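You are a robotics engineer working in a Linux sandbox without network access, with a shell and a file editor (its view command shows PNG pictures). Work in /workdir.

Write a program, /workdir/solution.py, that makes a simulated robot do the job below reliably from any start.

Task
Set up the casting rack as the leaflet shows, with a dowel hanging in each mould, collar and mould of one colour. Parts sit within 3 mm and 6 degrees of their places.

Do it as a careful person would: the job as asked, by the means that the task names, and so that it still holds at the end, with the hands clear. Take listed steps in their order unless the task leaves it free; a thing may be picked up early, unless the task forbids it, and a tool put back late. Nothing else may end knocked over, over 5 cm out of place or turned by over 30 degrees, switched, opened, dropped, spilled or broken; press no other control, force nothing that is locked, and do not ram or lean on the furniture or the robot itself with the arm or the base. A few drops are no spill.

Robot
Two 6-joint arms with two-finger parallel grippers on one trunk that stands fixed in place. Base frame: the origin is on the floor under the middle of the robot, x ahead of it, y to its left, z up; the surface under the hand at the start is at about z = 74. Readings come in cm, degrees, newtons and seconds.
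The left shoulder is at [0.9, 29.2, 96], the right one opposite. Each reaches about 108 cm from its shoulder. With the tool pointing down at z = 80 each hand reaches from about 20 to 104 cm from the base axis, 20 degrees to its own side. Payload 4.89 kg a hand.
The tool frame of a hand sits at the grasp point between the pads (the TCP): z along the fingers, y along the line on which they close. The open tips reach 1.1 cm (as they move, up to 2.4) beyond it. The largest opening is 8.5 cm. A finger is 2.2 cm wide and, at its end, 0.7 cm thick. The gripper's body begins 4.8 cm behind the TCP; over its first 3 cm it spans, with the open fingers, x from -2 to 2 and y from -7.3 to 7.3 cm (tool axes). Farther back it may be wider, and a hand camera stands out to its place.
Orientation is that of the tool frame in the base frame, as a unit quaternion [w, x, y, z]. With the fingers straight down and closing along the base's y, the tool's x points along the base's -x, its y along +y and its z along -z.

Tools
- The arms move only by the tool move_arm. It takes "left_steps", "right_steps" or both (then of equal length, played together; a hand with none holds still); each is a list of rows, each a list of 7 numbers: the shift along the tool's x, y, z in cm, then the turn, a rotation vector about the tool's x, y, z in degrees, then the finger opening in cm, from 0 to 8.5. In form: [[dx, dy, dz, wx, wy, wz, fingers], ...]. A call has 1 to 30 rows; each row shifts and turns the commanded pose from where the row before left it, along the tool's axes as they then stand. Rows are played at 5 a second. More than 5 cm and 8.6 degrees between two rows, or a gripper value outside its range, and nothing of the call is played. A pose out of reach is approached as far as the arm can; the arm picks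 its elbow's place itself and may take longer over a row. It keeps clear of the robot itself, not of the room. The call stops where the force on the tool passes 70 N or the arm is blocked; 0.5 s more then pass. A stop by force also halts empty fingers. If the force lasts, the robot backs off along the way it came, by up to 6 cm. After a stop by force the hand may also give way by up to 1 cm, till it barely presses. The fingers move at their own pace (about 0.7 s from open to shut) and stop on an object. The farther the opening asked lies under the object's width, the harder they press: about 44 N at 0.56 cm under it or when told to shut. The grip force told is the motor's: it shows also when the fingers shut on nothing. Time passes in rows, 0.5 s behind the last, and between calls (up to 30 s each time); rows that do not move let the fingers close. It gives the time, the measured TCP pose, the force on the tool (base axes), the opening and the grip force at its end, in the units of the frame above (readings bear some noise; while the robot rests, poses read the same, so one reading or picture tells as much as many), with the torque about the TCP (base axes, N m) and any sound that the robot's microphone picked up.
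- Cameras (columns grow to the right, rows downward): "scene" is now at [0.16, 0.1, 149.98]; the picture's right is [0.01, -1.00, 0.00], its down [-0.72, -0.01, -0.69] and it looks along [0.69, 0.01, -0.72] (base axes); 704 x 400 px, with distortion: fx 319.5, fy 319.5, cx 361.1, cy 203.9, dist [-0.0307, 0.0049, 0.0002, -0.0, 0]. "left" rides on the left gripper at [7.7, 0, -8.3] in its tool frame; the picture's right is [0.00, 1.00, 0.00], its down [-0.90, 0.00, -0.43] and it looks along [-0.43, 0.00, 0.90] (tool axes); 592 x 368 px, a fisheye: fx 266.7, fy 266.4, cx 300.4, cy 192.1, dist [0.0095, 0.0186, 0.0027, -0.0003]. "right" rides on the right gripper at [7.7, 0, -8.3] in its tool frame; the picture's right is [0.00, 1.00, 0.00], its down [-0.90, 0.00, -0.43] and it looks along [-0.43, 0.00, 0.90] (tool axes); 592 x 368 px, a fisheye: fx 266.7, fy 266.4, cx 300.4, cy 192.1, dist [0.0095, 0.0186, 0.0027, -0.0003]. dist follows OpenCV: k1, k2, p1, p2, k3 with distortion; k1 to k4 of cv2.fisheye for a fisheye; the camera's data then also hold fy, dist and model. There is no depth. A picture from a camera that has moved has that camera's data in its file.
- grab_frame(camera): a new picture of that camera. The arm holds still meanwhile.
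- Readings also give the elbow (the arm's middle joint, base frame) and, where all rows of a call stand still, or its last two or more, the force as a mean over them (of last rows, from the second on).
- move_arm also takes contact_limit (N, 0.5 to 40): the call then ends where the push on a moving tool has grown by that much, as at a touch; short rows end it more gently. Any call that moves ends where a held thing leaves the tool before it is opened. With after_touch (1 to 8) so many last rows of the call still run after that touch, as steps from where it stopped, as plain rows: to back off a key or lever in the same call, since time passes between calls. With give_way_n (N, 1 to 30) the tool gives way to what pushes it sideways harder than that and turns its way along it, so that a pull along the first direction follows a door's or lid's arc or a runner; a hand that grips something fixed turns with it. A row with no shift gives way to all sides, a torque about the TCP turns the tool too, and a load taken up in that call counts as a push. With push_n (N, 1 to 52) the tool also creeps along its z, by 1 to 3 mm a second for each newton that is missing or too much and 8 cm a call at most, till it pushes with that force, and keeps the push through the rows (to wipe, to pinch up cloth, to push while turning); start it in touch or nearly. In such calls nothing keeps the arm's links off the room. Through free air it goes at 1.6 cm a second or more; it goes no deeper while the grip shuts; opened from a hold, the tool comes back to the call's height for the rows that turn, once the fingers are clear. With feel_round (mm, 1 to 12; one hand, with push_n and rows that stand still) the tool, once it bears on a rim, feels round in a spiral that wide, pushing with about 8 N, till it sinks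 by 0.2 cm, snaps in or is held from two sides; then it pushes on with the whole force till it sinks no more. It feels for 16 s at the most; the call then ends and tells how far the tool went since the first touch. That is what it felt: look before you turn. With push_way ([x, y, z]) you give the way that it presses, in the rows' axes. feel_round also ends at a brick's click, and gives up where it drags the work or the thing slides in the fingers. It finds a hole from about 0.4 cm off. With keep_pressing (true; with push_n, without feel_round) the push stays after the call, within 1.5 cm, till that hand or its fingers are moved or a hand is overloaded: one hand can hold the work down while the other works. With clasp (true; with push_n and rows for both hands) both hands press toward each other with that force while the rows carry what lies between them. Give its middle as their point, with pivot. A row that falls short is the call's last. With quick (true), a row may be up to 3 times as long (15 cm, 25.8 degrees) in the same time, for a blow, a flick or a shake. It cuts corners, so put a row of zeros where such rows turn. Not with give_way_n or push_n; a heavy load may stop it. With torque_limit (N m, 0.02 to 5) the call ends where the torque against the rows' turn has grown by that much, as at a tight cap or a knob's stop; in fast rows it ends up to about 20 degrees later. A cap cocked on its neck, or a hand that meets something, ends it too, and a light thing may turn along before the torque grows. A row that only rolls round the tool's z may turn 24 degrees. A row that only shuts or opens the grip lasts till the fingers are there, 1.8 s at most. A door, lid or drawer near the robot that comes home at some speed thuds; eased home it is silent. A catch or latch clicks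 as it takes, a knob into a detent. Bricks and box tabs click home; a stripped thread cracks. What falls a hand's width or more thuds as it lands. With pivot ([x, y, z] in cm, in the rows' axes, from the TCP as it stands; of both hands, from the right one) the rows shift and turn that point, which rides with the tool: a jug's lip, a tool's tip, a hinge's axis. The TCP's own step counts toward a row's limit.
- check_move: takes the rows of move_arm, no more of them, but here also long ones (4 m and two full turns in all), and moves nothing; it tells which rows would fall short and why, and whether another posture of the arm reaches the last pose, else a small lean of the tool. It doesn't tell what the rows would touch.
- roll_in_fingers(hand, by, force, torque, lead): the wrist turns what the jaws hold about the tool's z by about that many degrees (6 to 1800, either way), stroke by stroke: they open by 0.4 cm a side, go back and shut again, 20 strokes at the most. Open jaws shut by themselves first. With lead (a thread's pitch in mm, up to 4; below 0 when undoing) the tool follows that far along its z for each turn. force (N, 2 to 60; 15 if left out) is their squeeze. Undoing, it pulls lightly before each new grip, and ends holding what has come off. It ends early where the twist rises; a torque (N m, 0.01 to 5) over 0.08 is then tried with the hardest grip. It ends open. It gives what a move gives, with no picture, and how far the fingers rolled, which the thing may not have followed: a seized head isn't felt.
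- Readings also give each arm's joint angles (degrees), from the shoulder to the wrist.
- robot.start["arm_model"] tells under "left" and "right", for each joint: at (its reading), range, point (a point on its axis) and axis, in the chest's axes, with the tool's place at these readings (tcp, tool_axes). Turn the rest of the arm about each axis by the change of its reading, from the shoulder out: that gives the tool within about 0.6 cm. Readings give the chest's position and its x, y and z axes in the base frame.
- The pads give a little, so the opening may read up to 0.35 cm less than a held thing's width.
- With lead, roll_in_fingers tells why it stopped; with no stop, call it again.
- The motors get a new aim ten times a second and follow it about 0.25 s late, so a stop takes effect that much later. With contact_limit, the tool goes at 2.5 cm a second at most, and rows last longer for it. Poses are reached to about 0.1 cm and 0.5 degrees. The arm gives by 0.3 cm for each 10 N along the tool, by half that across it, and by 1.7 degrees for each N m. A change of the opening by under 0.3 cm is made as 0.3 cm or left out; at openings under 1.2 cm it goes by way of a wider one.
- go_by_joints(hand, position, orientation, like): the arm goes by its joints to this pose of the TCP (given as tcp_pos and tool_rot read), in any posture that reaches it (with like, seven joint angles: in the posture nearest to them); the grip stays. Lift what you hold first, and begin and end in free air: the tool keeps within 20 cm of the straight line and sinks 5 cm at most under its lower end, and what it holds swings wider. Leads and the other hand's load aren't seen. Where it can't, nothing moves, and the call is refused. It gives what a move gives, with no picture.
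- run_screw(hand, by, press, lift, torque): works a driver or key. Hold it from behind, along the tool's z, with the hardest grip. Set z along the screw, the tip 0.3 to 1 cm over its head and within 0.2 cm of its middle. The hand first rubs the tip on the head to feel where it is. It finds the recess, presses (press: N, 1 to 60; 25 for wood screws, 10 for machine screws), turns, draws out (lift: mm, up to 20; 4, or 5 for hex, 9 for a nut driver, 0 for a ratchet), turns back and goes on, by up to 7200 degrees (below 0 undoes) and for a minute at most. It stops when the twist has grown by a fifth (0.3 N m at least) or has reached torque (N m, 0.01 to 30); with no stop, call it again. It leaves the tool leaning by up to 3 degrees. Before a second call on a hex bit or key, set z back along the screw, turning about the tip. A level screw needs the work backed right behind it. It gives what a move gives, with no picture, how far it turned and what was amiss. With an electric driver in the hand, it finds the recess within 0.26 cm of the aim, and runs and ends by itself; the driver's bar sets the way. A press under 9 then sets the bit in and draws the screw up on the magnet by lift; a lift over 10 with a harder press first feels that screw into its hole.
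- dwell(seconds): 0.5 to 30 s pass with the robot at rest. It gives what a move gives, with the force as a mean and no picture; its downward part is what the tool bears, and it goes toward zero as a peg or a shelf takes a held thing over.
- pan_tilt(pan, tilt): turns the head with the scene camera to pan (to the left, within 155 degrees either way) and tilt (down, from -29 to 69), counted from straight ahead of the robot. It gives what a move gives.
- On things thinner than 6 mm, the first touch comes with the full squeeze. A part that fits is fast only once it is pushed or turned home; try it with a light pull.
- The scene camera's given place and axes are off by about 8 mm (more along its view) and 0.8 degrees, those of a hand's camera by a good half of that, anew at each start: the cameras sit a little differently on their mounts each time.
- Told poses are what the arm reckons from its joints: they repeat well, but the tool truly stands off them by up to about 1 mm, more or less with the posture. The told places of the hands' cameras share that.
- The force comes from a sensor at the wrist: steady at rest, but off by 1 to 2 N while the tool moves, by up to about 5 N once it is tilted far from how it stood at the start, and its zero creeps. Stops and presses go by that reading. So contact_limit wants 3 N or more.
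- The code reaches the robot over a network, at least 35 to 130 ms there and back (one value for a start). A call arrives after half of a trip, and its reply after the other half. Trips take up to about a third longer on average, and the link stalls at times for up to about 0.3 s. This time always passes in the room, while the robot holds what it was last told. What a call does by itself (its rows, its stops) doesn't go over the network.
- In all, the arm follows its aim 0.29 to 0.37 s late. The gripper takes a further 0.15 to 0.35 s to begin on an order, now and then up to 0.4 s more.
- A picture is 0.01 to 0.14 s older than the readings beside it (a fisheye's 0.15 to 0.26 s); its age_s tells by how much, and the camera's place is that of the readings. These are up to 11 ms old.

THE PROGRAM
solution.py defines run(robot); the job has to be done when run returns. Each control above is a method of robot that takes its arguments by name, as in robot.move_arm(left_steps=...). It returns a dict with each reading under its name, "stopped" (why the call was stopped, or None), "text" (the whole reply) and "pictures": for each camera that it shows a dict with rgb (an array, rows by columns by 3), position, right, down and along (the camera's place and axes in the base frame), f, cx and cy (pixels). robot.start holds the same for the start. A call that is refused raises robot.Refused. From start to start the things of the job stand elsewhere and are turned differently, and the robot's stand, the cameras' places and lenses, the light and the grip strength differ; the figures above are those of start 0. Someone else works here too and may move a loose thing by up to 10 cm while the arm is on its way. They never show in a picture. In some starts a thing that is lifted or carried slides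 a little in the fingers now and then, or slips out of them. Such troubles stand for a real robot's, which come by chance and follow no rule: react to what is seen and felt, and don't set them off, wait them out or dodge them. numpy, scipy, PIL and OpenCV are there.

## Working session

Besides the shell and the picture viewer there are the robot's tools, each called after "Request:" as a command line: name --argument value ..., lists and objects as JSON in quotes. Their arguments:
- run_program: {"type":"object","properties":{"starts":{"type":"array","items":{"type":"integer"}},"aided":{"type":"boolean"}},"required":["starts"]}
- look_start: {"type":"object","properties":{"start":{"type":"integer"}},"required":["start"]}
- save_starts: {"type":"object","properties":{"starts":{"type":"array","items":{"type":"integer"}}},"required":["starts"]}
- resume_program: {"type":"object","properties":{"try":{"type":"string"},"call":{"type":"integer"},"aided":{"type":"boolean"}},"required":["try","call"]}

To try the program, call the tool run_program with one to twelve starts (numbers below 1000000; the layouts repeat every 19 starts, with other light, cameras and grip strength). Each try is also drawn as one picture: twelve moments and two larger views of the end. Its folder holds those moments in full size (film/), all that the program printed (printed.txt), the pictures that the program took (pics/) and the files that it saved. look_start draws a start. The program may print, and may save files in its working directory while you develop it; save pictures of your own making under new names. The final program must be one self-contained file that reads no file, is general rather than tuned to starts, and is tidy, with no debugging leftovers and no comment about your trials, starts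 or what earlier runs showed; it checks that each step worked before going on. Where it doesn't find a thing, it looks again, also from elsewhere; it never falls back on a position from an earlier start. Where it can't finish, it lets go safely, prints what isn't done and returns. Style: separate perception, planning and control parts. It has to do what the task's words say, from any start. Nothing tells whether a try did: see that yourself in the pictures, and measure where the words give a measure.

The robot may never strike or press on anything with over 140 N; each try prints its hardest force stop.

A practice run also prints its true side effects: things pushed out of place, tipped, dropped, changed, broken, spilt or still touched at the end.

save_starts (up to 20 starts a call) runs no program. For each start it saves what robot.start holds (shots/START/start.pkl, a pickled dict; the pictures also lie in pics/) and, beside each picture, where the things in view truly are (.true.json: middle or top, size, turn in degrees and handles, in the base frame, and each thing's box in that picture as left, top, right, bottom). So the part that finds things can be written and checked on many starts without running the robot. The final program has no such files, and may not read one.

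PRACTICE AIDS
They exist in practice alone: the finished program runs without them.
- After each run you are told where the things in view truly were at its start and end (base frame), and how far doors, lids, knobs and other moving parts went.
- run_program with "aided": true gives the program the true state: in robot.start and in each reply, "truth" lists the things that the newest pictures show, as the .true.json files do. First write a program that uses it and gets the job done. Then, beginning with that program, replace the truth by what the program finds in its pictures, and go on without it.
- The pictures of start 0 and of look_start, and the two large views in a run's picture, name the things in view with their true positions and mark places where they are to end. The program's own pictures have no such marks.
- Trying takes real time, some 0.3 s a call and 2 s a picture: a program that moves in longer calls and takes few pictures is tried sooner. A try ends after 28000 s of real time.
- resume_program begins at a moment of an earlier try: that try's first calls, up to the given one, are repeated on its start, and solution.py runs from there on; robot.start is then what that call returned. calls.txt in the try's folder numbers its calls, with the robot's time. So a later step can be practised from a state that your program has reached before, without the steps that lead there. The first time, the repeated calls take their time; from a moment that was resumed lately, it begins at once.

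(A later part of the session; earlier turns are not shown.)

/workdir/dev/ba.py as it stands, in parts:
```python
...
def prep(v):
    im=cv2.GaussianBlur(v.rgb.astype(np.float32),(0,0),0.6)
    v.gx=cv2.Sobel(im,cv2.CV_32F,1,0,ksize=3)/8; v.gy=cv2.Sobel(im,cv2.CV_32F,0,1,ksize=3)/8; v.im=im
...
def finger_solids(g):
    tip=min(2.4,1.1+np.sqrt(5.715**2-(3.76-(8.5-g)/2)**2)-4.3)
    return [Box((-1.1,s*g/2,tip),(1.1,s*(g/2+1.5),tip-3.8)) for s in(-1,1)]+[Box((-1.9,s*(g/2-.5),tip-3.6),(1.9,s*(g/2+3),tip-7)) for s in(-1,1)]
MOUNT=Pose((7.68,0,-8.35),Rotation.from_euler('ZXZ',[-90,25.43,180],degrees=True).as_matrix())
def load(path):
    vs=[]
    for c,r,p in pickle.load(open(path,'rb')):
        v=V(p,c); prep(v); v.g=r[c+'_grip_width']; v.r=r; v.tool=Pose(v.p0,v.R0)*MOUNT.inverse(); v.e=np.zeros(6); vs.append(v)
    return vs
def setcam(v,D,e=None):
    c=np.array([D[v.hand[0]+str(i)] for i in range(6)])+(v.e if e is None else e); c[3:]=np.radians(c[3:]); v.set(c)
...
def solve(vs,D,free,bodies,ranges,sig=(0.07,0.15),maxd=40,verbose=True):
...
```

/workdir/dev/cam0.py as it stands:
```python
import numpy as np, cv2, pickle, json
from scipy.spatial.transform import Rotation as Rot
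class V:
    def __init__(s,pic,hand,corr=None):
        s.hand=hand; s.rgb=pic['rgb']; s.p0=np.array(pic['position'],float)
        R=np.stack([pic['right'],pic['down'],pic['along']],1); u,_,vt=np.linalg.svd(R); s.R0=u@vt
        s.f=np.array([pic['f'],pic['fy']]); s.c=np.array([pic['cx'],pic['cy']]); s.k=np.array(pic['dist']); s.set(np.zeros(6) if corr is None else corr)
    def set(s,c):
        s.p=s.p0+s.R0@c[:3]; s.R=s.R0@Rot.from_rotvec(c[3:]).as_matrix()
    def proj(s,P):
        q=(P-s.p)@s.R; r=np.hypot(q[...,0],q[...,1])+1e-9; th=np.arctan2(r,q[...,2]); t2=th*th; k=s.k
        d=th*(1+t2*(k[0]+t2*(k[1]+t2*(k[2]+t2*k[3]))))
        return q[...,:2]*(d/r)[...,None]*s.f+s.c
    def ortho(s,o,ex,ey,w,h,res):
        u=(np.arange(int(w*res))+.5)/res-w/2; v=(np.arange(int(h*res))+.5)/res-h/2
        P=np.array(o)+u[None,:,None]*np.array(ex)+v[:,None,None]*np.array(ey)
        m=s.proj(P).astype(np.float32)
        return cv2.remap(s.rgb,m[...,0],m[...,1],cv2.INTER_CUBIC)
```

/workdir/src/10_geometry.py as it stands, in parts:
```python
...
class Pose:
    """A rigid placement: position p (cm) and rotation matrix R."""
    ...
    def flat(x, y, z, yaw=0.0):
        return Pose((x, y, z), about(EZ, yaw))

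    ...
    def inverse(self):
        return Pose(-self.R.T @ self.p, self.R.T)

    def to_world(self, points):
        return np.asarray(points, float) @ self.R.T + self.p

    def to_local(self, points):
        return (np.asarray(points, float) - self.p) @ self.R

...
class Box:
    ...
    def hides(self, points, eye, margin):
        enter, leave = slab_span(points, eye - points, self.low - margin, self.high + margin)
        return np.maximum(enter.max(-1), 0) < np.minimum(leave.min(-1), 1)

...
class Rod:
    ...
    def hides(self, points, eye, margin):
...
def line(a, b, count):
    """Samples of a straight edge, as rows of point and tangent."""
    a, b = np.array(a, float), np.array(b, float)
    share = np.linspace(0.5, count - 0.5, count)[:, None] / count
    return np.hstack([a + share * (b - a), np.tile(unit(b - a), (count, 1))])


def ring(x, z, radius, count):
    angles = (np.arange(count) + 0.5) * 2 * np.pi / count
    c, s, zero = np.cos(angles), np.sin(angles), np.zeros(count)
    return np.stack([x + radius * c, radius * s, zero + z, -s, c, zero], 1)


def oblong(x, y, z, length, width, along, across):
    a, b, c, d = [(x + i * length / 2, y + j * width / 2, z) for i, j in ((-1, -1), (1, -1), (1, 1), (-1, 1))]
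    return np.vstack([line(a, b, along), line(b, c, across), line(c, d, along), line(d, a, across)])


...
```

View /workdir/v/a.png

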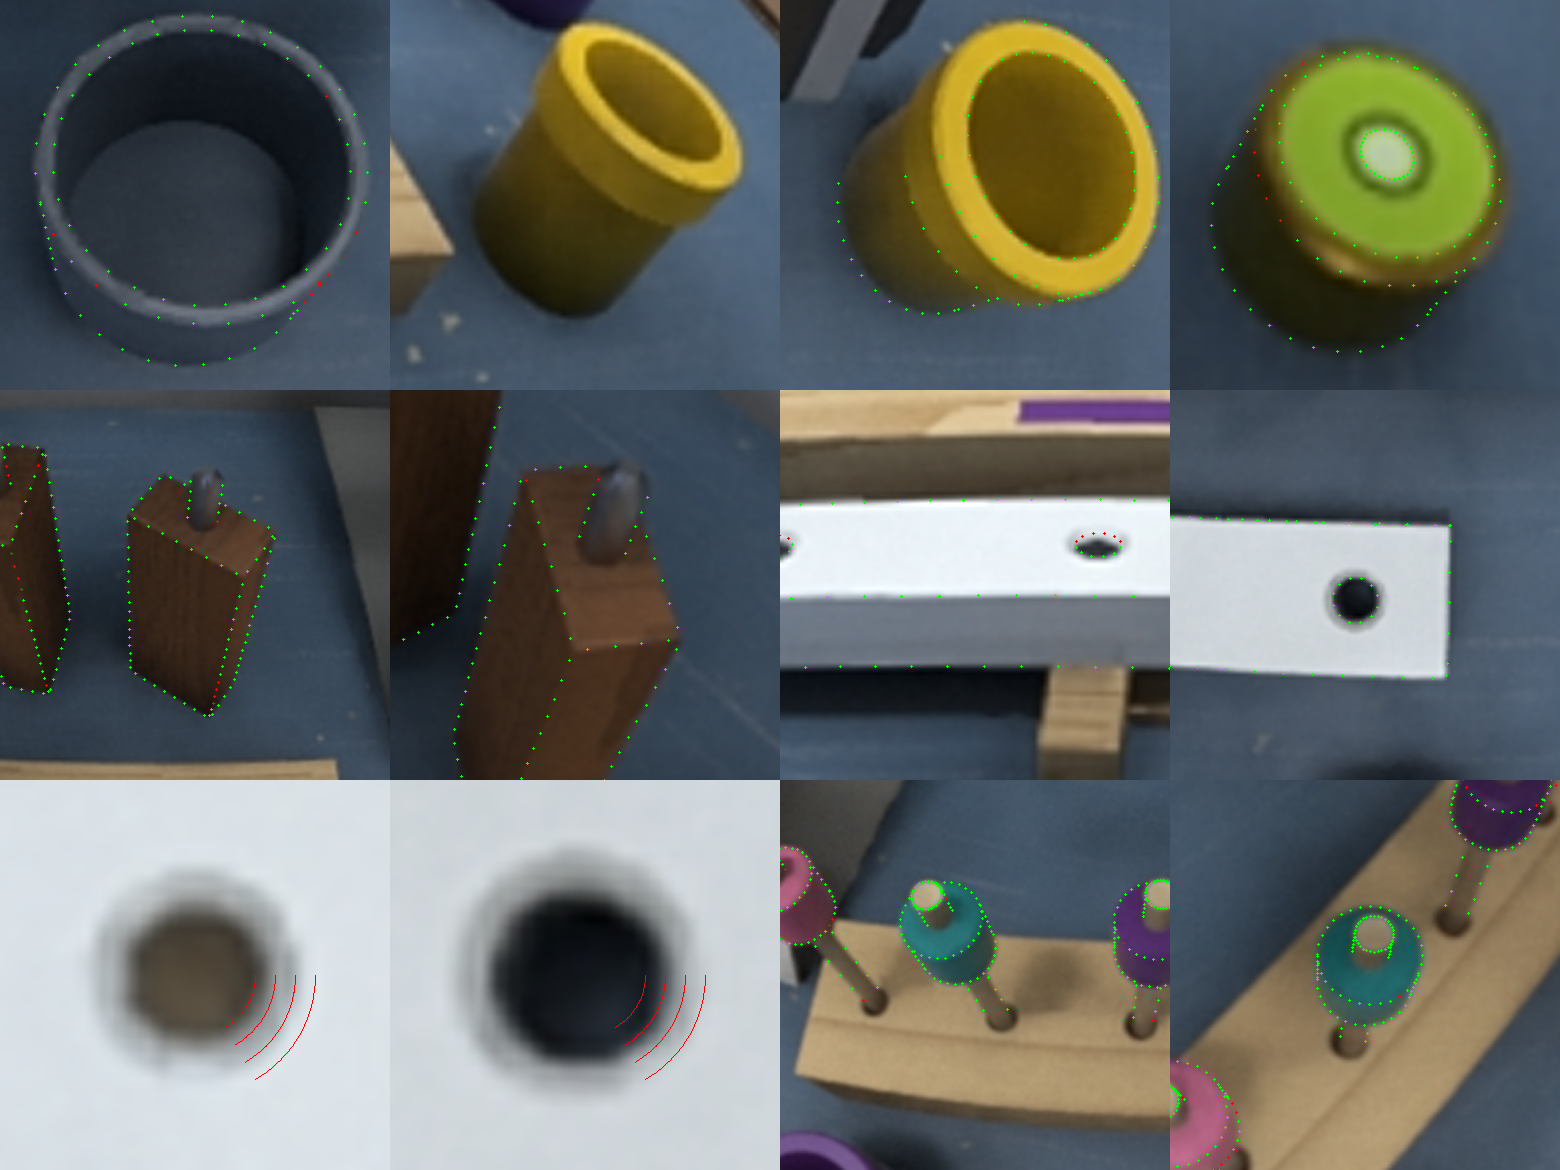

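```bash
cd /workdir
python3 - <<'E'
import pickle,numpy as np
from scipy.spatial.transform import Rotation as Rot
def m(r,c,p):
    q=r[c+'_tool_rot']; R=Rot.from_quat(list(q[1:])+list(q[:1])).as_matrix(); C=np.stack([p['right'],p['down'],p['along']],1)
    return np.r_[R.T@(np.array(p['position'])-r[c+'_tcp_pos']),np.degrees(np.arcsin(-(R.T@C)[0,2]))]
L=pickle.load(open('runs/004_start1/log.pkl','rb'))
for h in('left','right'):
    a=np.array([m(r,c,p) for c,r,p in L if c==h]); print(h,a.mean(0).round(3),a.std(0).round(3))
a=[]
for s in range(19):
    d=pickle.load(open(f'shots/{s}/start.pkl','rb'))
    for h in('left','right'): a.append(m(d,h,d['pictures'][h]))
    if s%4==0: print(s,d['left_tcp_pos'],d['right_tcp_pos'],[(p['f'],p['cx'],p['cy'],p['rgb'].shape) for p in d['pictures'].values()],d['arm_model']['left']['point'][0])
a=np.array(a); print(a.mean(0).round(3),a.std(0).round(3))
E
cat > solution.py <<'E'
import numpy as np, cv2, pickle
from scipy.spatial.transform import Rotation as Rot
def Rq(q): return Rot.from_quat([q[1],q[2],q[3],q[0]]).as_matrix()
DOWN=np.diag([-1.,1,-1])
def ori(yaw=0,pitch=0,roll=0):
    return Rot.from_euler('z',yaw,degrees=True).as_matrix()@Rot.from_euler('y',-pitch,degrees=True).as_matrix()@Rot.from_euler('x',roll,degrees=True).as_matrix()@DOWN
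class B:
    def __init__(s,robot): s.r=robot; s.last=robot.start; s.log=[]; s.cmd={h:s.pose(h) for h in('left','right')}
    def pose(s,h): return np.array(s.last[h+'_tcp_pos']),Rq(s.last[h+'_tool_rot'])
    def go(s,h,p,R,g=8.5,tail=2,**kw):
        p0,R0=s.cmd[h]; p=np.array(p,float)
        rv=Rot.from_matrix(R0.T@R).as_rotvec()
        n=int(max(1,np.ceil(np.linalg.norm(p-p0)/4),np.ceil(np.degrees(np.linalg.norm(rv))/8)))
        rows=[];Rc=R0
        for i in range(n):
            rows.append(list(Rc.T@(p-p0)/n)+list(np.degrees(rv)/n)+[g])
            Rc=Rc@Rot.from_rotvec(rv/n).as_matrix()
        rows+=[[0]*6+[g]]*tail
        rows=[[float(x) for x in r] for r in rows]
        s.last=s.r.move_arm(**{h+'_steps':rows},**kw)
        s.cmd[h]=(p,R)
        if np.linalg.norm(s.pose(h)[0]-p)>.4: print('short',h,p,s.pose(h)[0]); s.cmd[h]=s.pose(h)
    def pic(s,c):
        r=s.r.grab_frame(camera=c)
        s.log.append((c,{k:v for k,v in s.last.items() if k!='pictures'},r['pictures'][c],r.get('truth')))
def run(robot):
    b=B(robot)
    base=[t for t in robot.start['truth'] if 'base' in t['name']][0]; bx,by,_=base['centre']
    b.go('left',[58,35,108],ori()); b.pic('left')
    b.go('right',[58,-28,108],ori()); b.pic('right')
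    for h,s in(('left',1),('right',-1)):
        o='right' if s>0 else 'left'
        b.go(o,[55,-s*48,104],ori())
        b.go(h,[bx+12,by+s*33,98],ori()); b.pic(h)
        b.go(h,[bx-8,by+s*33,96],ori()); b.pic(h)
        b.go(h,[bx-2,by+s*8+5,91],ori(80)); b.pic(h)
        b.go(h,[bx-3,by+s*8,97],ori()); b.pic(h)
        b.go(h,[bx-2,by+s*8-5,91],ori(-80)); b.pic(h)
        b.go(h,[58,by+s*30,104],ori())
    if abs(by-5.2)<.01:
        b.go('right',[60,-25,110],ori(90,50))
        for yaw,g in((0,8.5),(90,8.5),(90,2),(45,5)):
            b.go('left',[60,2,100],ori(yaw),g,5); b.pic('right')
    pickle.dump(b.log,open('log.pkl','wb'))
E
```

```text
left [ 7.669e+00 -2.300e-02 -8.330e+00  2.545e+01] [0.031 0.021 0.015 0.06 ]
right [ 7.678  0.03  -8.365 25.435] [0.034 0.018 0.019 0.045]
0 [59.56, 6.11, 102.16] [58.42, -41.82, 100.47] [(319.5, 361.1, 203.9, (400, 704, 3)), (266.7, 300.4, 192.1, (368, 592, 3)), (266.7, 300.4, 192.1, (368, 592, 3))] [6.0, 42.0, 0.0]
4 [59.79, 16.03, 98.31] [55.42, -26.45, 100.8] [(271.3, 361.1, 203.9, (400, 704, 3)), (266.7, 300.4, 192.1, (368, 592, 3)), (266.7, 300.4, 192.1, (368, 592, 3))] [6.0, 42.0, 0.0]
8 [63.54, 4.99, 99.65] [63.25, -40.58, 108.18] [(332.9, 361.1, 203.9, (400, 704, 3)), (266.7, 300.4, 192.1, (368, 592, 3)), (266.7, 300.4, 192.1, (368, 592, 3))] [6.0, 42.0, 0.0]
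12 [54.9, 11.22, 104.05] [67.68, -42.74, 104.25] [(332.1, 361.1, 203.9, (400, 704, 3)), (266.7, 300.4, 192.1, (368, 592, 3)), (266.7, 300.4, 192.1, (368, 592, 3))] [6.0, 42.0, 0.0]
16 [61.8, 15.98, 103.63] [55.88, -29.08, 107.59] [(334.0, 361.1, 203.9, (400, 704, 3)), (266.7, 300.4, 192.1, (368, 592, 3)), (266.7, 300.4, 192.1, (368, 592, 3))] [6.0, 42.0, 0.0]
[ 7.691 -0.    -8.357 25.493] [0.042 0.047 0.032 0.052]
```

Request:
run_program --starts '[0,1,2,3,4,5]' --aided true

```text
start 0: the program ran to its end; ended at 49 s after 28 calls; force stops 0; side effects: none; picture: runs/005_start0/film.png
truly, at the start (base frame, cm): casting rack base middle [75.8, -8.8, 75.1], turned -89.0 degrees; round spirit level middle [69.4, -34.6, 74.9], turned 159.0 degrees; mould jacket middle [71.7, 20.9, 75.7], turned 26.0 degrees; silicone mould middle [79.3, -38.8, 76.4], turned -175.0 degrees; collared dowel middle [94.2, -37.8, 80.4], turned 77.0 degrees; mould jacket middle [62.6, 33.1, 75.7], turned -4.0 degrees; silicone mould middle [65.4, -27.7, 76.4], turned -34.0 degrees; collared dowel middle [93.5, -41.7, 80.4], turned 77.0 degrees; mould jacket middle [58.7, 14.6, 75.7], turned 39.0 degrees; silicone mould middle [69.9, -43.9, 76.4], turned 109.0 degrees; collared dowel middle [96.2, -29.5, 80.4], turned 77.0 degrees; mould jacket middle [62.9, 23.3, 75.7], turned 38.0 degrees; silicone mould middle [57.8, -11.9, 76.4], turned 102.0 degrees; collared dowel middle [95.0, -33.5, 80.4], turned 77.0 degrees; rack upright middle [83.4, 16.0, 80.0], turned -98.0 degrees; rack upright middle [75.5, 14.7, 80.0], turned -77.0 degrees
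truly, at the end (base frame, cm): casting rack base middle [75.8, -8.8, 75.1], turned -89.0 degrees; round spirit level middle [69.4, -34.6, 74.9], turned 159.0 degrees; mould jacket middle [71.7, 20.9, 75.7], turned 26.0 degrees; silicone mould middle [79.3, -38.8, 76.4], turned -175.0 degrees; collared dowel middle [94.2, -37.8, 80.4], turned 77.0 degrees; mould jacket middle [62.6, 33.1, 75.7], turned -4.0 degrees; silicone mould middle [65.4, -27.7, 76.4], turned -34.0 degrees; collared dowel middle [93.5, -41.7, 80.4], turned 77.0 degrees; mould jacket middle [58.7, 14.6, 75.7], turned 39.0 degrees; silicone mould middle [69.9, -43.9, 76.4], turned 109.0 degrees; collared dowel middle [96.2, -29.5, 80.4], turned 77.0 degrees; mould jacket middle [62.9, 23.3, 75.7], turned 38.0 degrees; silicone mould middle [57.8, -11.9, 76.4], turned 102.0 degrees; collared dowel middle [95.0, -33.5, 80.4], turned 77.0 degrees; rack upright middle [83.4, 16.0, 80.0], turned -98.0 degrees; rack upright middle [75.5, 14.7, 80.0], turned -77.0 degrees

start 1: the program ran to its end; ended at 63 s after 37 calls; force stops 0; side effects: none; picture: runs/005_start1/film.png
truly, at the start (base frame, cm): casting rack base middle [75.8, 5.2, 75.1], turned -91.0 degrees; round spirit level middle [84.5, -6.1, 74.9], turned 84.0 degrees; mould jacket middle [61.9, 49.2, 75.7], turned 92.0 degrees; silicone mould middle [82.0, -27.5, 76.4], turned 124.0 degrees; collared dowel middle [92.0, -27.3, 80.4], turned 101.0 degrees; mould jacket middle [68.7, 30.3, 75.7], turned 72.0 degrees; silicone mould middle [72.2, -20.6, 76.4], turned 166.0 degrees; collared dowel middle [92.9, -31.2, 80.4], turned 101.0 degrees; mould jacket middle [59.1, 30.5, 75.7], turned 80.0 degrees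; silicone mould middle [59.1, -8.3, 76.4], turned 77.0 degrees; collared dowel middle [90.5, -18.8, 80.4], turned 101.0 degrees; mould jacket middle [65.2, 38.8, 75.7], turned -159.0 degrees; silicone mould middle [62.0, -19.7, 76.4], turned 65.0 degrees; collared dowel middle [91.0, -23.0, 80.4], turned 101.0 degrees; rack upright middle [94.4, 41.8, 80.0], turned 80.0 degrees; rack upright middle [93.3, 36.1, 80.0], turned 146.0 degrees
truly, at the end (base frame, cm): casting rack base middle [75.8, 5.2, 75.1], turned -91.0 degrees; round spirit level middle [84.5, -6.1, 74.9], turned 84.0 degrees; mould jacket middle [61.9, 49.2, 75.7], turned 92.0 degrees; silicone mould middle [82.0, -27.5, 76.4], turned 124.0 degrees; collared dowel middle [92.0, -27.3, 80.4], turned 101.0 degrees; mould jacket middle [68.7, 30.3, 75.7], turned 72.0 degrees; silicone mould middle [72.2, -20.6, 76.4], turned 166.0 degrees; collared dowel middle [92.9, -31.2, 80.4], turned 101.0 degrees; mould jacket middle [59.1, 30.5, 75.7], turned 80.0 degrees; silicone mould middle [59.1, -8.3, 76.4], turned 77.0 degrees; collared dowel middle [90.5, -18.8, 80.4], turned 101.0 degrees; mould jacket middle [65.2, 38.8, 75.7], turned -159.0 degrees; silicone mould middle [62.0, -19.7, 76.4], turned 65.0 degrees; collared dowel middle [91.0, -23.0, 80.4], turned 101.0 degrees; rack upright middle [94.4, 41.8, 80.0], turned 80.0 degrees; rack upright middle [93.3, 36.1, 80.0], turned 146.0 degrees

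start 2: the program ran to its end; ended at 45 s after 28 calls; force stops 0; side effects: none; picture: runs/005_start2/film.png
truly, at the start (base frame, cm): casting rack base middle [65.3, 13.1, 75.1], turned -91.0 degrees; round spirit level middle [49.4, -3.7, 74.9], turned 48.0 degrees; mould jacket middle [54.5, 42.7, 75.7], turned -103.0 degrees; silicone mould middle [62.3, -17.3, 76.4], turned -109.0 degrees; collared dowel middle [76.3, -25.2, 80.4], turned 53.0 degrees; mould jacket middle [54.9, 52.0, 75.7], turned 143.0 degrees; silicone mould middle [64.2, -29.9, 76.4], turned -133.0 degrees; collared dowel middle [74.0, -28.5, 80.4], turned 53.0 degrees; mould jacket middle [68.9, 53.1, 75.7], turned -123.0 degrees; silicone mould middle [52.0, -16.8, 76.4], turned -38.0 degrees; collared dowel middle [81.5, -18.4, 80.4], turned 53.0 degrees; mould jacket middle [52.0, 33.4, 75.7], turned 86.0 degrees; silicone mould middle [74.7, 2.5, 76.4], turned -179.0 degrees; collared dowel middle [78.8, -21.6, 80.4], turned 53.0 degrees; rack upright middle [89.0, 52.1, 80.0], turned 142.0 degrees; rack upright middle [75.1, 29.4, 80.0], turned 86.0 degrees
truly, at the end (base frame, cm): casting rack base middle [65.3, 13.1, 75.1], turned -91.0 degrees; round spirit level middle [49.4, -3.7, 74.9], turned 48.0 degrees; mould jacket middle [54.5, 42.7, 75.7], turned -103.0 degrees; silicone mould middle [62.3, -17.3, 76.4], turned -109.0 degrees; collared dowel middle [76.3, -25.2, 80.4], turned 53.0 degrees; mould jacket middle [54.9, 52.0, 75.7], turned 143.0 degrees; silicone mould middle [64.2, -29.9, 76.4], turned -133.0 degrees; collared dowel middle [74.0, -28.5, 80.4], turned 53.0 degrees; mould jacket middle [68.9, 53.1, 75.7], turned -123.0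 degrees; silicone mould middle [52.0, -16.8, 76.4], turned -38.0 degrees; collared dowel middle [81.5, -18.4, 80.4], turned 53.0 degrees; mould jacket middle [52.0, 33.4, 75.7], turned 86.0 degrees; silicone mould middle [74.7, 2.5, 76.4], turned -179.0 degrees; collared dowel middle [78.8, -21.6, 80.4], turned 53.0 degrees; rack upright middle [89.0, 52.1, 80.0], turned 142.0 degrees; rack upright middle [75.1, 29.4, 80.0], turned 86.0 degrees

start 3: the program ran to its end; ended at 47 s after 28 calls; force stops 0; side effects: none; picture: runs/005_start3/film.png
truly, at the start (base frame, cm): casting rack base middle [74.6, 5.6, 75.1], turned -95.0 degrees; round spirit level middle [76.0, -25.2, 74.9], turned -88.0 degrees; mould jacket middle [53.9, 7.1, 75.7], turned -102.0 degrees; silicone mould middle [54.3, -16.7, 76.4], turned -147.0 degrees; collared dowel middle [85.8, -29.5, 80.4], turned 82.0 degrees; mould jacket middle [62.9, 38.8, 75.7], turned -177.0 degrees; silicone mould middle [65.1, -25.7, 76.4], turned 165.0 degrees; collared dowel middle [85.4, -33.6, 80.4], turned 82.0 degrees; mould jacket middle [72.9, 41.1, 75.7], turned 178.0 degrees; silicone mould middle [56.5, -31.1, 76.4], turned -79.0 degrees; collared dowel middle [87.2, -21.1, 80.4], turned 82.0 degrees; mould jacket middle [89.0, 33.4, 75.7], turned 63.0 degrees; silicone mould middle [66.2, -33.4, 76.4], turned -58.0 degrees; collared dowel middle [86.3, -25.2, 80.4], turned 82.0 degrees; rack upright middle [62.8, 31.5, 80.0], turned -117.0 degrees; rack upright middle [89.5, 44.7, 80.0], turned -87.0 degrees
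truly, at the end (base frame, cm): casting rack base middle [74.6, 5.6, 75.1], turned -95.0 degrees; round spirit level middle [76.0, -25.2, 74.9], turned -88.0 degrees; mould jacket middle [53.9, 7.1, 75.7], turned -102.0 degrees; silicone mould middle [54.3, -16.7, 76.4], turned -147.0 degrees; collared dowel middle [85.8, -29.5, 80.4], turned 82.0 degrees; mould jacket middle [62.9, 38.8, 75.7], turned -177.0 degrees; silicone mould middle [65.1, -25.7, 76.4], turned 165.0 degrees; collared dowel middle [85.4, -33.6, 80.4], turned 82.0 degrees; mould jacket middle [72.9, 41.1, 75.7], turned 178.0 degrees; silicone mould middle [56.5, -31.1, 76.4], turned -79.0 degrees; collared dowel middle [87.2, -21.1, 80.4], turned 82.0 degrees; mould jacket middle [89.0, 33.4, 75.7], turned 63.0 degrees; silicone mould middle [66.2, -33.4, 76.4], turned -58.0 degrees; collared dowel middle [86.3, -25.2, 80.4], turned 82.0 degrees; rack upright middle [62.8, 31.5, 80.0], turned -117.0 degrees; rack upright middle [89.5, 44.7, 80.0], turned -87.0 degrees

start 4: the program ran to its end; ended at 45 s after 28 calls; force stops 0; side effects: none; picture: runs/005_start4/film.png
truly, at the start (base frame, cm): casting rack base middle [65.6, 12.7, 75.1], turned -88.0 degrees; round spirit level middle [75.5, 9.1, 74.9], turned -155.0 degrees; mould jacket middle [56.2, 55.9, 75.7], turned 156.0 degrees; silicone mould middle [61.4, -15.3, 76.4], turned 54.0 degrees; collared dowel middle [72.0, -26.5, 80.4], turned 78.0 degrees; mould jacket middle [57.0, 44.4, 75.7], turned 132.0 degrees; silicone mould middle [90.5, -21.3, 76.4], turned -25.0 degrees; collared dowel middle [71.4, -30.5, 80.4], turned 78.0 degrees; mould jacket middle [67.8, 41.3, 75.7], turned -107.0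 degrees; silicone mould middle [57.0, -30.2, 76.4], turned 168.0 degrees; collared dowel middle [73.9, -18.1, 80.4], turned 78.0 degrees; mould jacket middle [86.7, 44.7, 75.7], turned -100.0 degrees; silicone mould middle [83.2, -29.0, 76.4], turned -80.0 degrees; collared dowel middle [72.7, -22.2, 80.4], turned 78.0 degrees; rack upright middle [74.7, 19.4, 80.0], turned -146.0 degrees; rack upright middle [49.2, 34.7, 80.0], turned -147.0 degrees
truly, at the end (base frame, cm): casting rack base middle [65.6, 12.7, 75.1], turned -88.0 degrees; round spirit level middle [75.5, 9.1, 74.9], turned -155.0 degrees; mould jacket middle [56.2, 55.9, 75.7], turned 156.0 degrees; silicone mould middle [61.4, -15.3, 76.4], turned 54.0 degrees; collared dowel middle [72.0, -26.5, 80.4], turned 78.0 degrees; mould jacket middle [57.0, 44.4, 75.7], turned 132.0 degrees; silicone mould middle [90.5, -21.3, 76.4], turned -25.0 degrees; collared dowel middle [71.4, -30.5, 80.4], turned 78.0 degrees; mould jacket middle [67.8, 41.3, 75.7], turned -107.0 degrees; silicone mould middle [57.0, -30.2, 76.4], turned 168.0 degrees; collared dowel middle [73.9, -18.1, 80.4], turned 78.0 degrees; mould jacket middle [86.7, 44.7, 75.7], turned -100.0 degrees; silicone mould middle [83.2, -29.0, 76.4], turned -80.0 degrees; collared dowel middle [72.7, -22.2, 80.4], turned 78.0 degrees; rack upright middle [74.7, 19.4, 80.0], turned -146.0 degrees; rack upright middle [49.2, 34.7, 80.0], turned -147.0 degrees

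start 5: the program ran to its end; ended at 48 s after 28 calls; force stops 0; side effects: none; picture: runs/005_start5/film.png
truly, at the start (base frame, cm): casting rack base middle [79.8, 14.3, 75.1], turned -90.0 degrees; round spirit level middle [74.7, -21.9, 74.9], turned 172.0 degrees; mould jacket middle [74.4, 48.6, 75.7], turned -79.0 degrees; silicone mould middle [66.1, -12.0, 76.4], turned -160.0 degrees; collared dowel middle [87.3, -22.7, 80.4], turned 73.0 degrees; mould jacket middle [73.4, 40.7, 75.7], turned 88.0 degrees; silicone mould middle [78.0, -32.2, 76.4], turned -6.0 degrees; collared dowel middle [86.3, -26.6, 80.4], turned 73.0 degrees; mould jacket middle [102.8, 43.3, 75.7], turned 110.0 degrees; silicone mould middle [65.0, -25.8, 76.4], turned 18.0 degrees; collared dowel middle [90.0, -14.6, 80.4], turned 73.0 degrees; mould jacket middle [82.0, 45.3, 75.7], turned 73.0 degrees; silicone mould middle [76.2, -10.2, 76.4], turned 85.0 degrees; collared dowel middle [88.4, -18.5, 80.4], turned 73.0 degrees; rack upright middle [102.0, 35.2, 80.0], turned 34.0 degrees; rack upright middle [64.8, 34.1, 80.0], turned 138.0 degrees
truly, at the end (base frame, cm): casting rack base middle [79.8, 14.3, 75.1], turned -90.0 degrees; round spirit level middle [74.7, -21.9, 74.9], turned 172.0 degrees; mould jacket middle [74.4, 48.6, 75.7], turned -79.0 degrees; silicone mould middle [66.1, -12.0, 76.4], turned -160.0 degrees; collared dowel middle [87.3, -22.7, 80.4], turned 73.0 degrees; mould jacket middle [73.4, 40.7, 75.7], turned 88.0 degrees; silicone mould middle [78.0, -32.2, 76.4], turned -6.0 degrees; collared dowel middle [86.3, -26.6, 80.4], turned 73.0 degrees; mould jacket middle [102.8, 43.3, 75.7], turned 110.0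 degrees; silicone mould middle [65.0, -25.8, 76.4], turned 18.0 degrees; collared dowel middle [90.0, -14.6, 80.4], turned 73.0 degrees; mould jacket middle [82.0, 45.3, 75.7], turned 73.0 degrees; silicone mould middle [76.2, -10.2, 76.4], turned 85.0 degrees; collared dowel middle [88.4, -18.5, 80.4], turned 73.0 degrees; rack upright middle [102.0, 35.2, 80.0], turned 34.0 degrees; rack upright middle [64.8, 34.1, 80.0], turned 138.0 degrees
short right [ 91.8 -18.7  98. ] [ 91.45 -18.95  97.99]
```

```bash
cd /workdir; cat > dev/h1.py <<'E'
from ba import *
L=pickle.load(open('runs/005_start1/log.pkl','rb')); D=pickle.load(open('dev/D3.pkl','rb'))
ims=[]
for c,r,p,_ in L[-4:]:
    v=V(p,c); v.e=np.zeros(6); setcam(v,D); q=r['left_tool_rot']; T=Pose(r['left_tcp_pos'],Rotation.from_quat(q[1:]+q[:1]).as_matrix())
    ax=T.R[:,0] if len(ims) in(0,3) else T.R[:,1]
    if len(ims)==0: ax=T.R[:,0]
    else: ax=T.R[:,1] if len(ims)<3 else T.R[:,0]
    im=v.ortho(T.to_world([0,0,-9]),ax,T.R[:,2],26,26,15)[...,::-1].copy()
    im=np.clip(im*1.6,0,255).astype(np.uint8)
    for k in range(-12,13,2):
        cv2.line(im,(int((k+13)*15),0),(int((k+13)*15),390 if k==0 else 12),(0,0,255),1)
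    for k in range(-22,5,2): cv2.line(im,(0,int((k+22)*15)),(390 if k==0 else 12,int((k+22)*15)),(0,0,255),1)
    ims.append(im)
rows=[np.hstack(ims)]
for s in (4,5):
    L=pickle.load(open(f'runs/005_start{s}/log.pkl','rb'))
    t=[cv2.resize(p['rgb'][::-1,::-1,::-1],(390,242),interpolation=cv2.INTER_AREA) for c,r,p,_ in L[:12]]
    rows+=[np.hstack(t[i:i+4]) for i in (0,4,8)]
cv2.imwrite('v/a.png',np.vstack(rows))
E
python3 dev/h1.py
```

```text
(no output)
```

View /workdir/v/a.png

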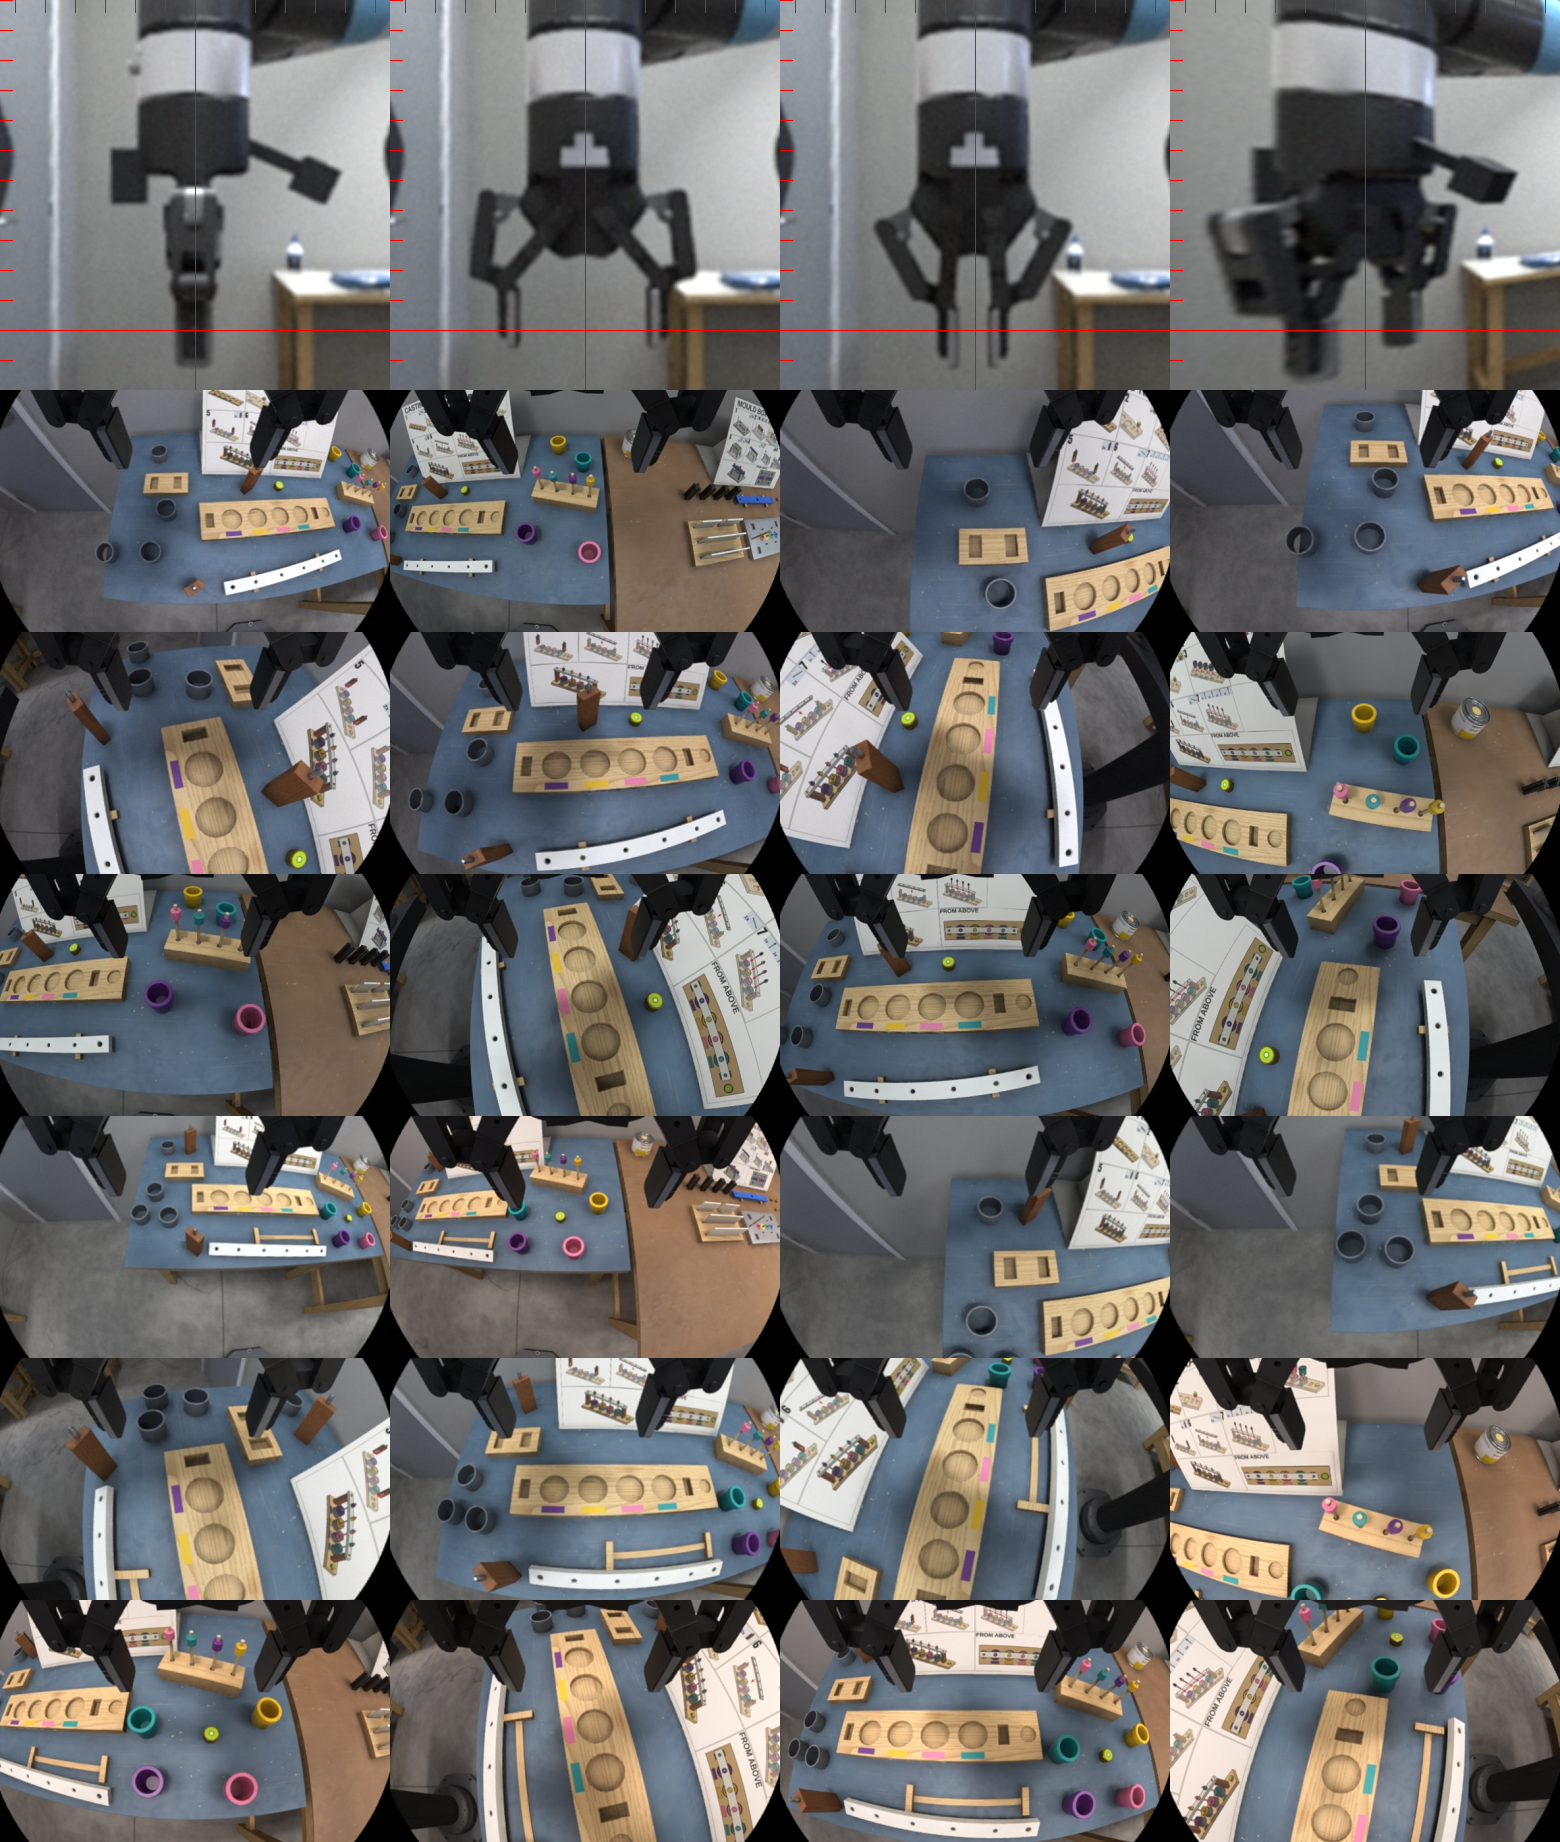

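```bash
cd /workdir
cat > dev/c1.py <<'E'
from ba import *
import itertools
S={}
def add(k,s,h,a): S.setdefault(k,[]).append((s,h,a))
for s in range(6):
    L=pickle.load(open(f'runs/005_start{s}/log.pkl','rb'))[:12]; vs=[]; tr={}
    for c,r,p,t in L:
        v=V(p,c); prep(v); v.g=8.5; v.tool=Pose(v.p0,v.R0)*MOUNT.inverse(); v.e=np.zeros(6); vs.append(v)
        for x in t: tr[(x['name'],tuple(x['centre']))]=x
    tr=list(tr.values()); b=[t for t in tr if 'base' in t['name']][0]
    D=dict(bx=b['centre'][0],by=b['centre'][1],ba=b['yaw']); D.update({h+str(i):0. for h in'lr' for i in range(6)})
    e=np.vstack([oblong(0,0,2.2,40.6,9.6,60,16)]+[oblong(-2.3+k*6.8,-3.8,2.2,4,1.2,6,2) for k in(-1.5,-.5,.5,1.5)])
    B=[lambda D:(Pose.flat(D['bx'],D['by'],74,D['ba']),lambda eye:e,[])]
    solve(vs,D,[h+str(i) for h in'lr' for i in range(6)]+['bx','by','ba'],B,[16,14,12,10,8,6,4,3,2,2],sig=(.02,.03),maxd=50)
    for h in('left','right'):
        hv=[v for v in vs if v.hand==h]
        def samp(P):
            out=[]
            for v in hv:
                setcam(v,D); P=np.array(P,float); u=v.proj(P); ok=(u[:,0]>5)&(u[:,0]<586)&(u[:,1]>5)&(u[:,1]<362)&(np.linalg.norm(u-v.c,axis=1)<280)&(np.linalg.norm(P-v.p,axis=1)<45)
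                for q in finger_solids(8.5): ok&=~q.hides(v.tool.to_local(P),v.tool.to_local(v.p),.5)
                u=np.round(u[ok]).astype(int); out.append(v.im[u[:,1],u[:,0]]/v.tab)
            return np.vstack(out)
        for v in hv:
            x=v.im.reshape(-1,3); m=(np.log((x[:,2]+5)/(x[:,0]+5))>.28)&(x[:,1]>x[:,0])&(x[:,2]>x[:,1]*1.1)&(x[:,1]>40); v.tab=np.median(x[m],0)
        print(s,h,[v.tab.round().astype(int).tolist() for v in hv[:4]])
        rng=np.random.default_rng(0)
        for t in tr:
            c=np.array(t['centre']); n=t['name']
            if 'level' in n: add('level',s,h,samp(ring(0,.9,.8,12)[:,:3]+c))
            if 'jacket' in n: add('jacket',s,h,samp(np.vstack([ring(0,z,1.5,8)[:,:3]+c for z in(-1,0,1)])))
            if 'silicone' in n: add('mould',s,h,samp(np.vstack([ring(0,z,r,8)[:,:3]+c for z,r in((-1,1.5),(0,1.5),(2.4,2.1))])))
            if 'dowel' in n: add('collar',s,h,samp(ring(0,4.1,.4,8)[:,:3]+c))
            if 'upright' in n: add('upright',s,h,samp(np.vstack([ring(0,z,.4,4)[:,:3]+c for z in(-5,-3,-1,1,2)])))
        P=B[0](D)[0]
        add('wood',s,h,samp(P.to_world(np.c_[rng.uniform(-19,19,60),rng.uniform(-2,4,60),np.full(60,2.2)])))
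        add('label',s,h,samp(P.to_world([(-2.3+k*6.8+d,-3.8,2.2) for k in(-1.5,-.5,.5,1.5) for d in(-1,0,1)])))
        add('table',s,h,samp(P.to_world(np.c_[rng.uniform(-25,25,60),rng.uniform(7,12,60),np.zeros(60)])))
        add('leaf',s,h,samp(P.to_world(np.c_[rng.uniform(-10,10,30),np.full(30,22),np.full(30,6)])))
        add('nb',s,h,samp(P.to_world(np.c_[rng.uniform(52,58,30),rng.uniform(-15,5,30),np.zeros(30)])))
        add('floor',s,h,samp(P.to_world(np.c_[rng.uniform(-25,25,30),rng.uniform(-30,-26,30),np.zeros(30)])))
cols=dict(level=(0,255,0),jacket=(0,0,0),mould=(255,0,255),collar=(128,0,128),upright=(0,0,200),wood=(0,180,255),label=(255,200,0),table=(255,0,0),leaf=(150,150,150),nb=(0,100,100),floor=(0,128,0))
im=np.full((800,1600,3),255,np.uint8); REF=np.array([72,95,120.])
for k,l in S.items():
    x=np.vstack([a for _,_,a in l])*REF; lg=np.log(x+8); a=lg[:,0]-lg[:,1]; b=lg[:,2]-lg[:,1]; y=np.log(x.max(1)+8)
    for i in range(len(a)):
        cv2.circle(im,(int(400+a[i]*250),int(250-b[i]*250)),1,cols[k],-1); cv2.circle(im,(int(1200+(a[i]-b[i])*200),int(780-(y[i]-2.5)*230)),1,cols[k],-1)
    if len(a): print(k,np.percentile(np.c_[a,b,np.exp(y)-8],[10,50,90],axis=0).T.round(2).tolist())
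for t in np.arange(-2,2.1,.5):
    cv2.putText(im,f'{t}',(int(390+t*250),790),0,.4,(0,0,0)); cv2.putText(im,f'{t}',(0,int(250-t*250)),0,.4,(0,0,0))
cv2.imwrite('v/a.png',im)
E
python3 dev/c1.py | sed 's/([0-9.]*)//g'
```

```text
med 0.119 1593 l0=-0.156 l1=-0.178 l2=-0.688 l3=0.063 l4=-0.008 l5=0.255 r0=-0.030 r1=-0.314 r2=0.719 r3=-0.126 r4=0.335 r5=0.116 bx=75.795 by=-8.776 ba=-88.811
0 left [[81, 101, 131], [79, 97, 123], [72, 90, 117], [84, 103, 132]]
0 right [[73, 87, 109], [94, 110, 137], [82, 98, 123], [72, 85, 105]]
med 0.097 1605 l0=-0.222 l1=-0.671 l2=0.993 l3=-0.133 l4=0.051 l5=0.114 r0=-0.187 r1=-0.436 r2=-0.781 r3=0.440 r4=-0.184 r5=0.181 bx=75.771 by=5.131 ba=-91.039
1 left [[69, 87, 106], [77, 94, 113], [65, 82, 100], [71, 89, 108]]
1 right [[78, 96, 115], [77, 93, 111], [82, 100, 119], [81, 100, 119]]
med 0.093 1657 l0=0.627 l1=-0.061 l2=-0.450 l3=0.434 l4=0.265 l5=0.198 r0=0.273 r1=0.520 r2=0.671 r3=0.249 r4=0.287 r5=-0.143 bx=65.271 by=13.171 ba=-91.156
2 left [[76, 92, 108], [74, 89, 104], [74, 89, 105], [72, 88, 104]]
2 right [[82, 99, 116], [70, 85, 100], [82, 99, 115], [78, 96, 112]]
med 0.095 1601 l0=-0.391 l1=0.446 l2=0.235 l3=-0.041 l4=-0.037 l5=0.327 r0=-0.344 r1=-0.504 r2=0.202 r3=0.113 r4=-0.295 r5=-0.028 bx=74.611 by=5.579 ba=-94.773
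3 left [[82, 102, 130], [78, 94, 118], [80, 99, 125], [90, 110, 138]]
3 right [[82, 100, 126], [76, 91, 113], [75, 91, 114], [72, 87, 109]]
med 0.091 1672 l0=0.024 l1=-0.363 l2=0.155 l3=0.105 l4=-0.012 l5=0.591 r0=-0.555 r1=-0.165 r2=-0.322 r3=-0.113 r4=0.011 r5=0.262 bx=65.606 by=12.662 ba=-87.853
4 left [[87, 104, 126], [83, 98, 118], [85, 103, 125], [75, 91, 112]]
4 right [[76, 94, 112], [81, 99, 117], [73, 90, 106], [74, 92, 109]]
med 0.115 1572 l0=-0.474 l1=-0.241 l2=0.388 l3=0.115 l4=0.136 l5=-0.016 r0=0.295 r1=0.703 r2=0.241 r3=0.314 r4=-0.057 r5=-0.006 bx=79.849 by=14.340 ba=-89.887
5 left [[96, 118, 138], [85, 102, 119], [91, 110, 129], [88, 107, 126]]
5 right [[93, 111, 129], [77, 90, 105], [93, 110, 128], [95, 111, 128]]
level [[-0.27, -0.24, -0.19], [-1.19, -1.08, -0.65], [161.88, 201.69, 226.87]]
jacket [[-0.22, -0.17, -0.13], [0.13, 0.17, 0.21], [28.74, 57.14, 89.44]]
mould [[-1.09, 0.18, 0.57], [-1.12, 0.13, 0.75], [51.65, 106.59, 190.85]]
collar [[-0.96, 0.15, 0.5], [-1.28, 0.09, 0.75], [86.97, 124.82, 168.88]]
upright [[0.21, 0.28, 0.32], [-0.34, -0.28, -0.19], [48.21, 61.33, 85.95]]
wood [[0.05, 0.07, 0.11], [-0.27, -0.22, -0.19], [103.4, 165.27, 194.35]]
label [[-0.92, 0.28, 0.45], [-1.0, 0.25, 0.71], [115.02, 166.59, 211.1]]
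table [[-0.28, -0.26, -0.14], [0.09, 0.22, 0.23], [90.01, 125.63, 143.07]]
leaf [[-0.08, -0.07, -0.04], [0.03, 0.04, 0.06], [132.22, 205.42, 223.89]]
nb [[0.08, 0.11, 0.14], [-0.17, -0.12, -0.09], [105.46, 112.75, 124.93]]
floor [[-0.08, -0.06, -0.03], [0.03, 0.05, 0.08], [16.1, 81.61, 100.32]]
```

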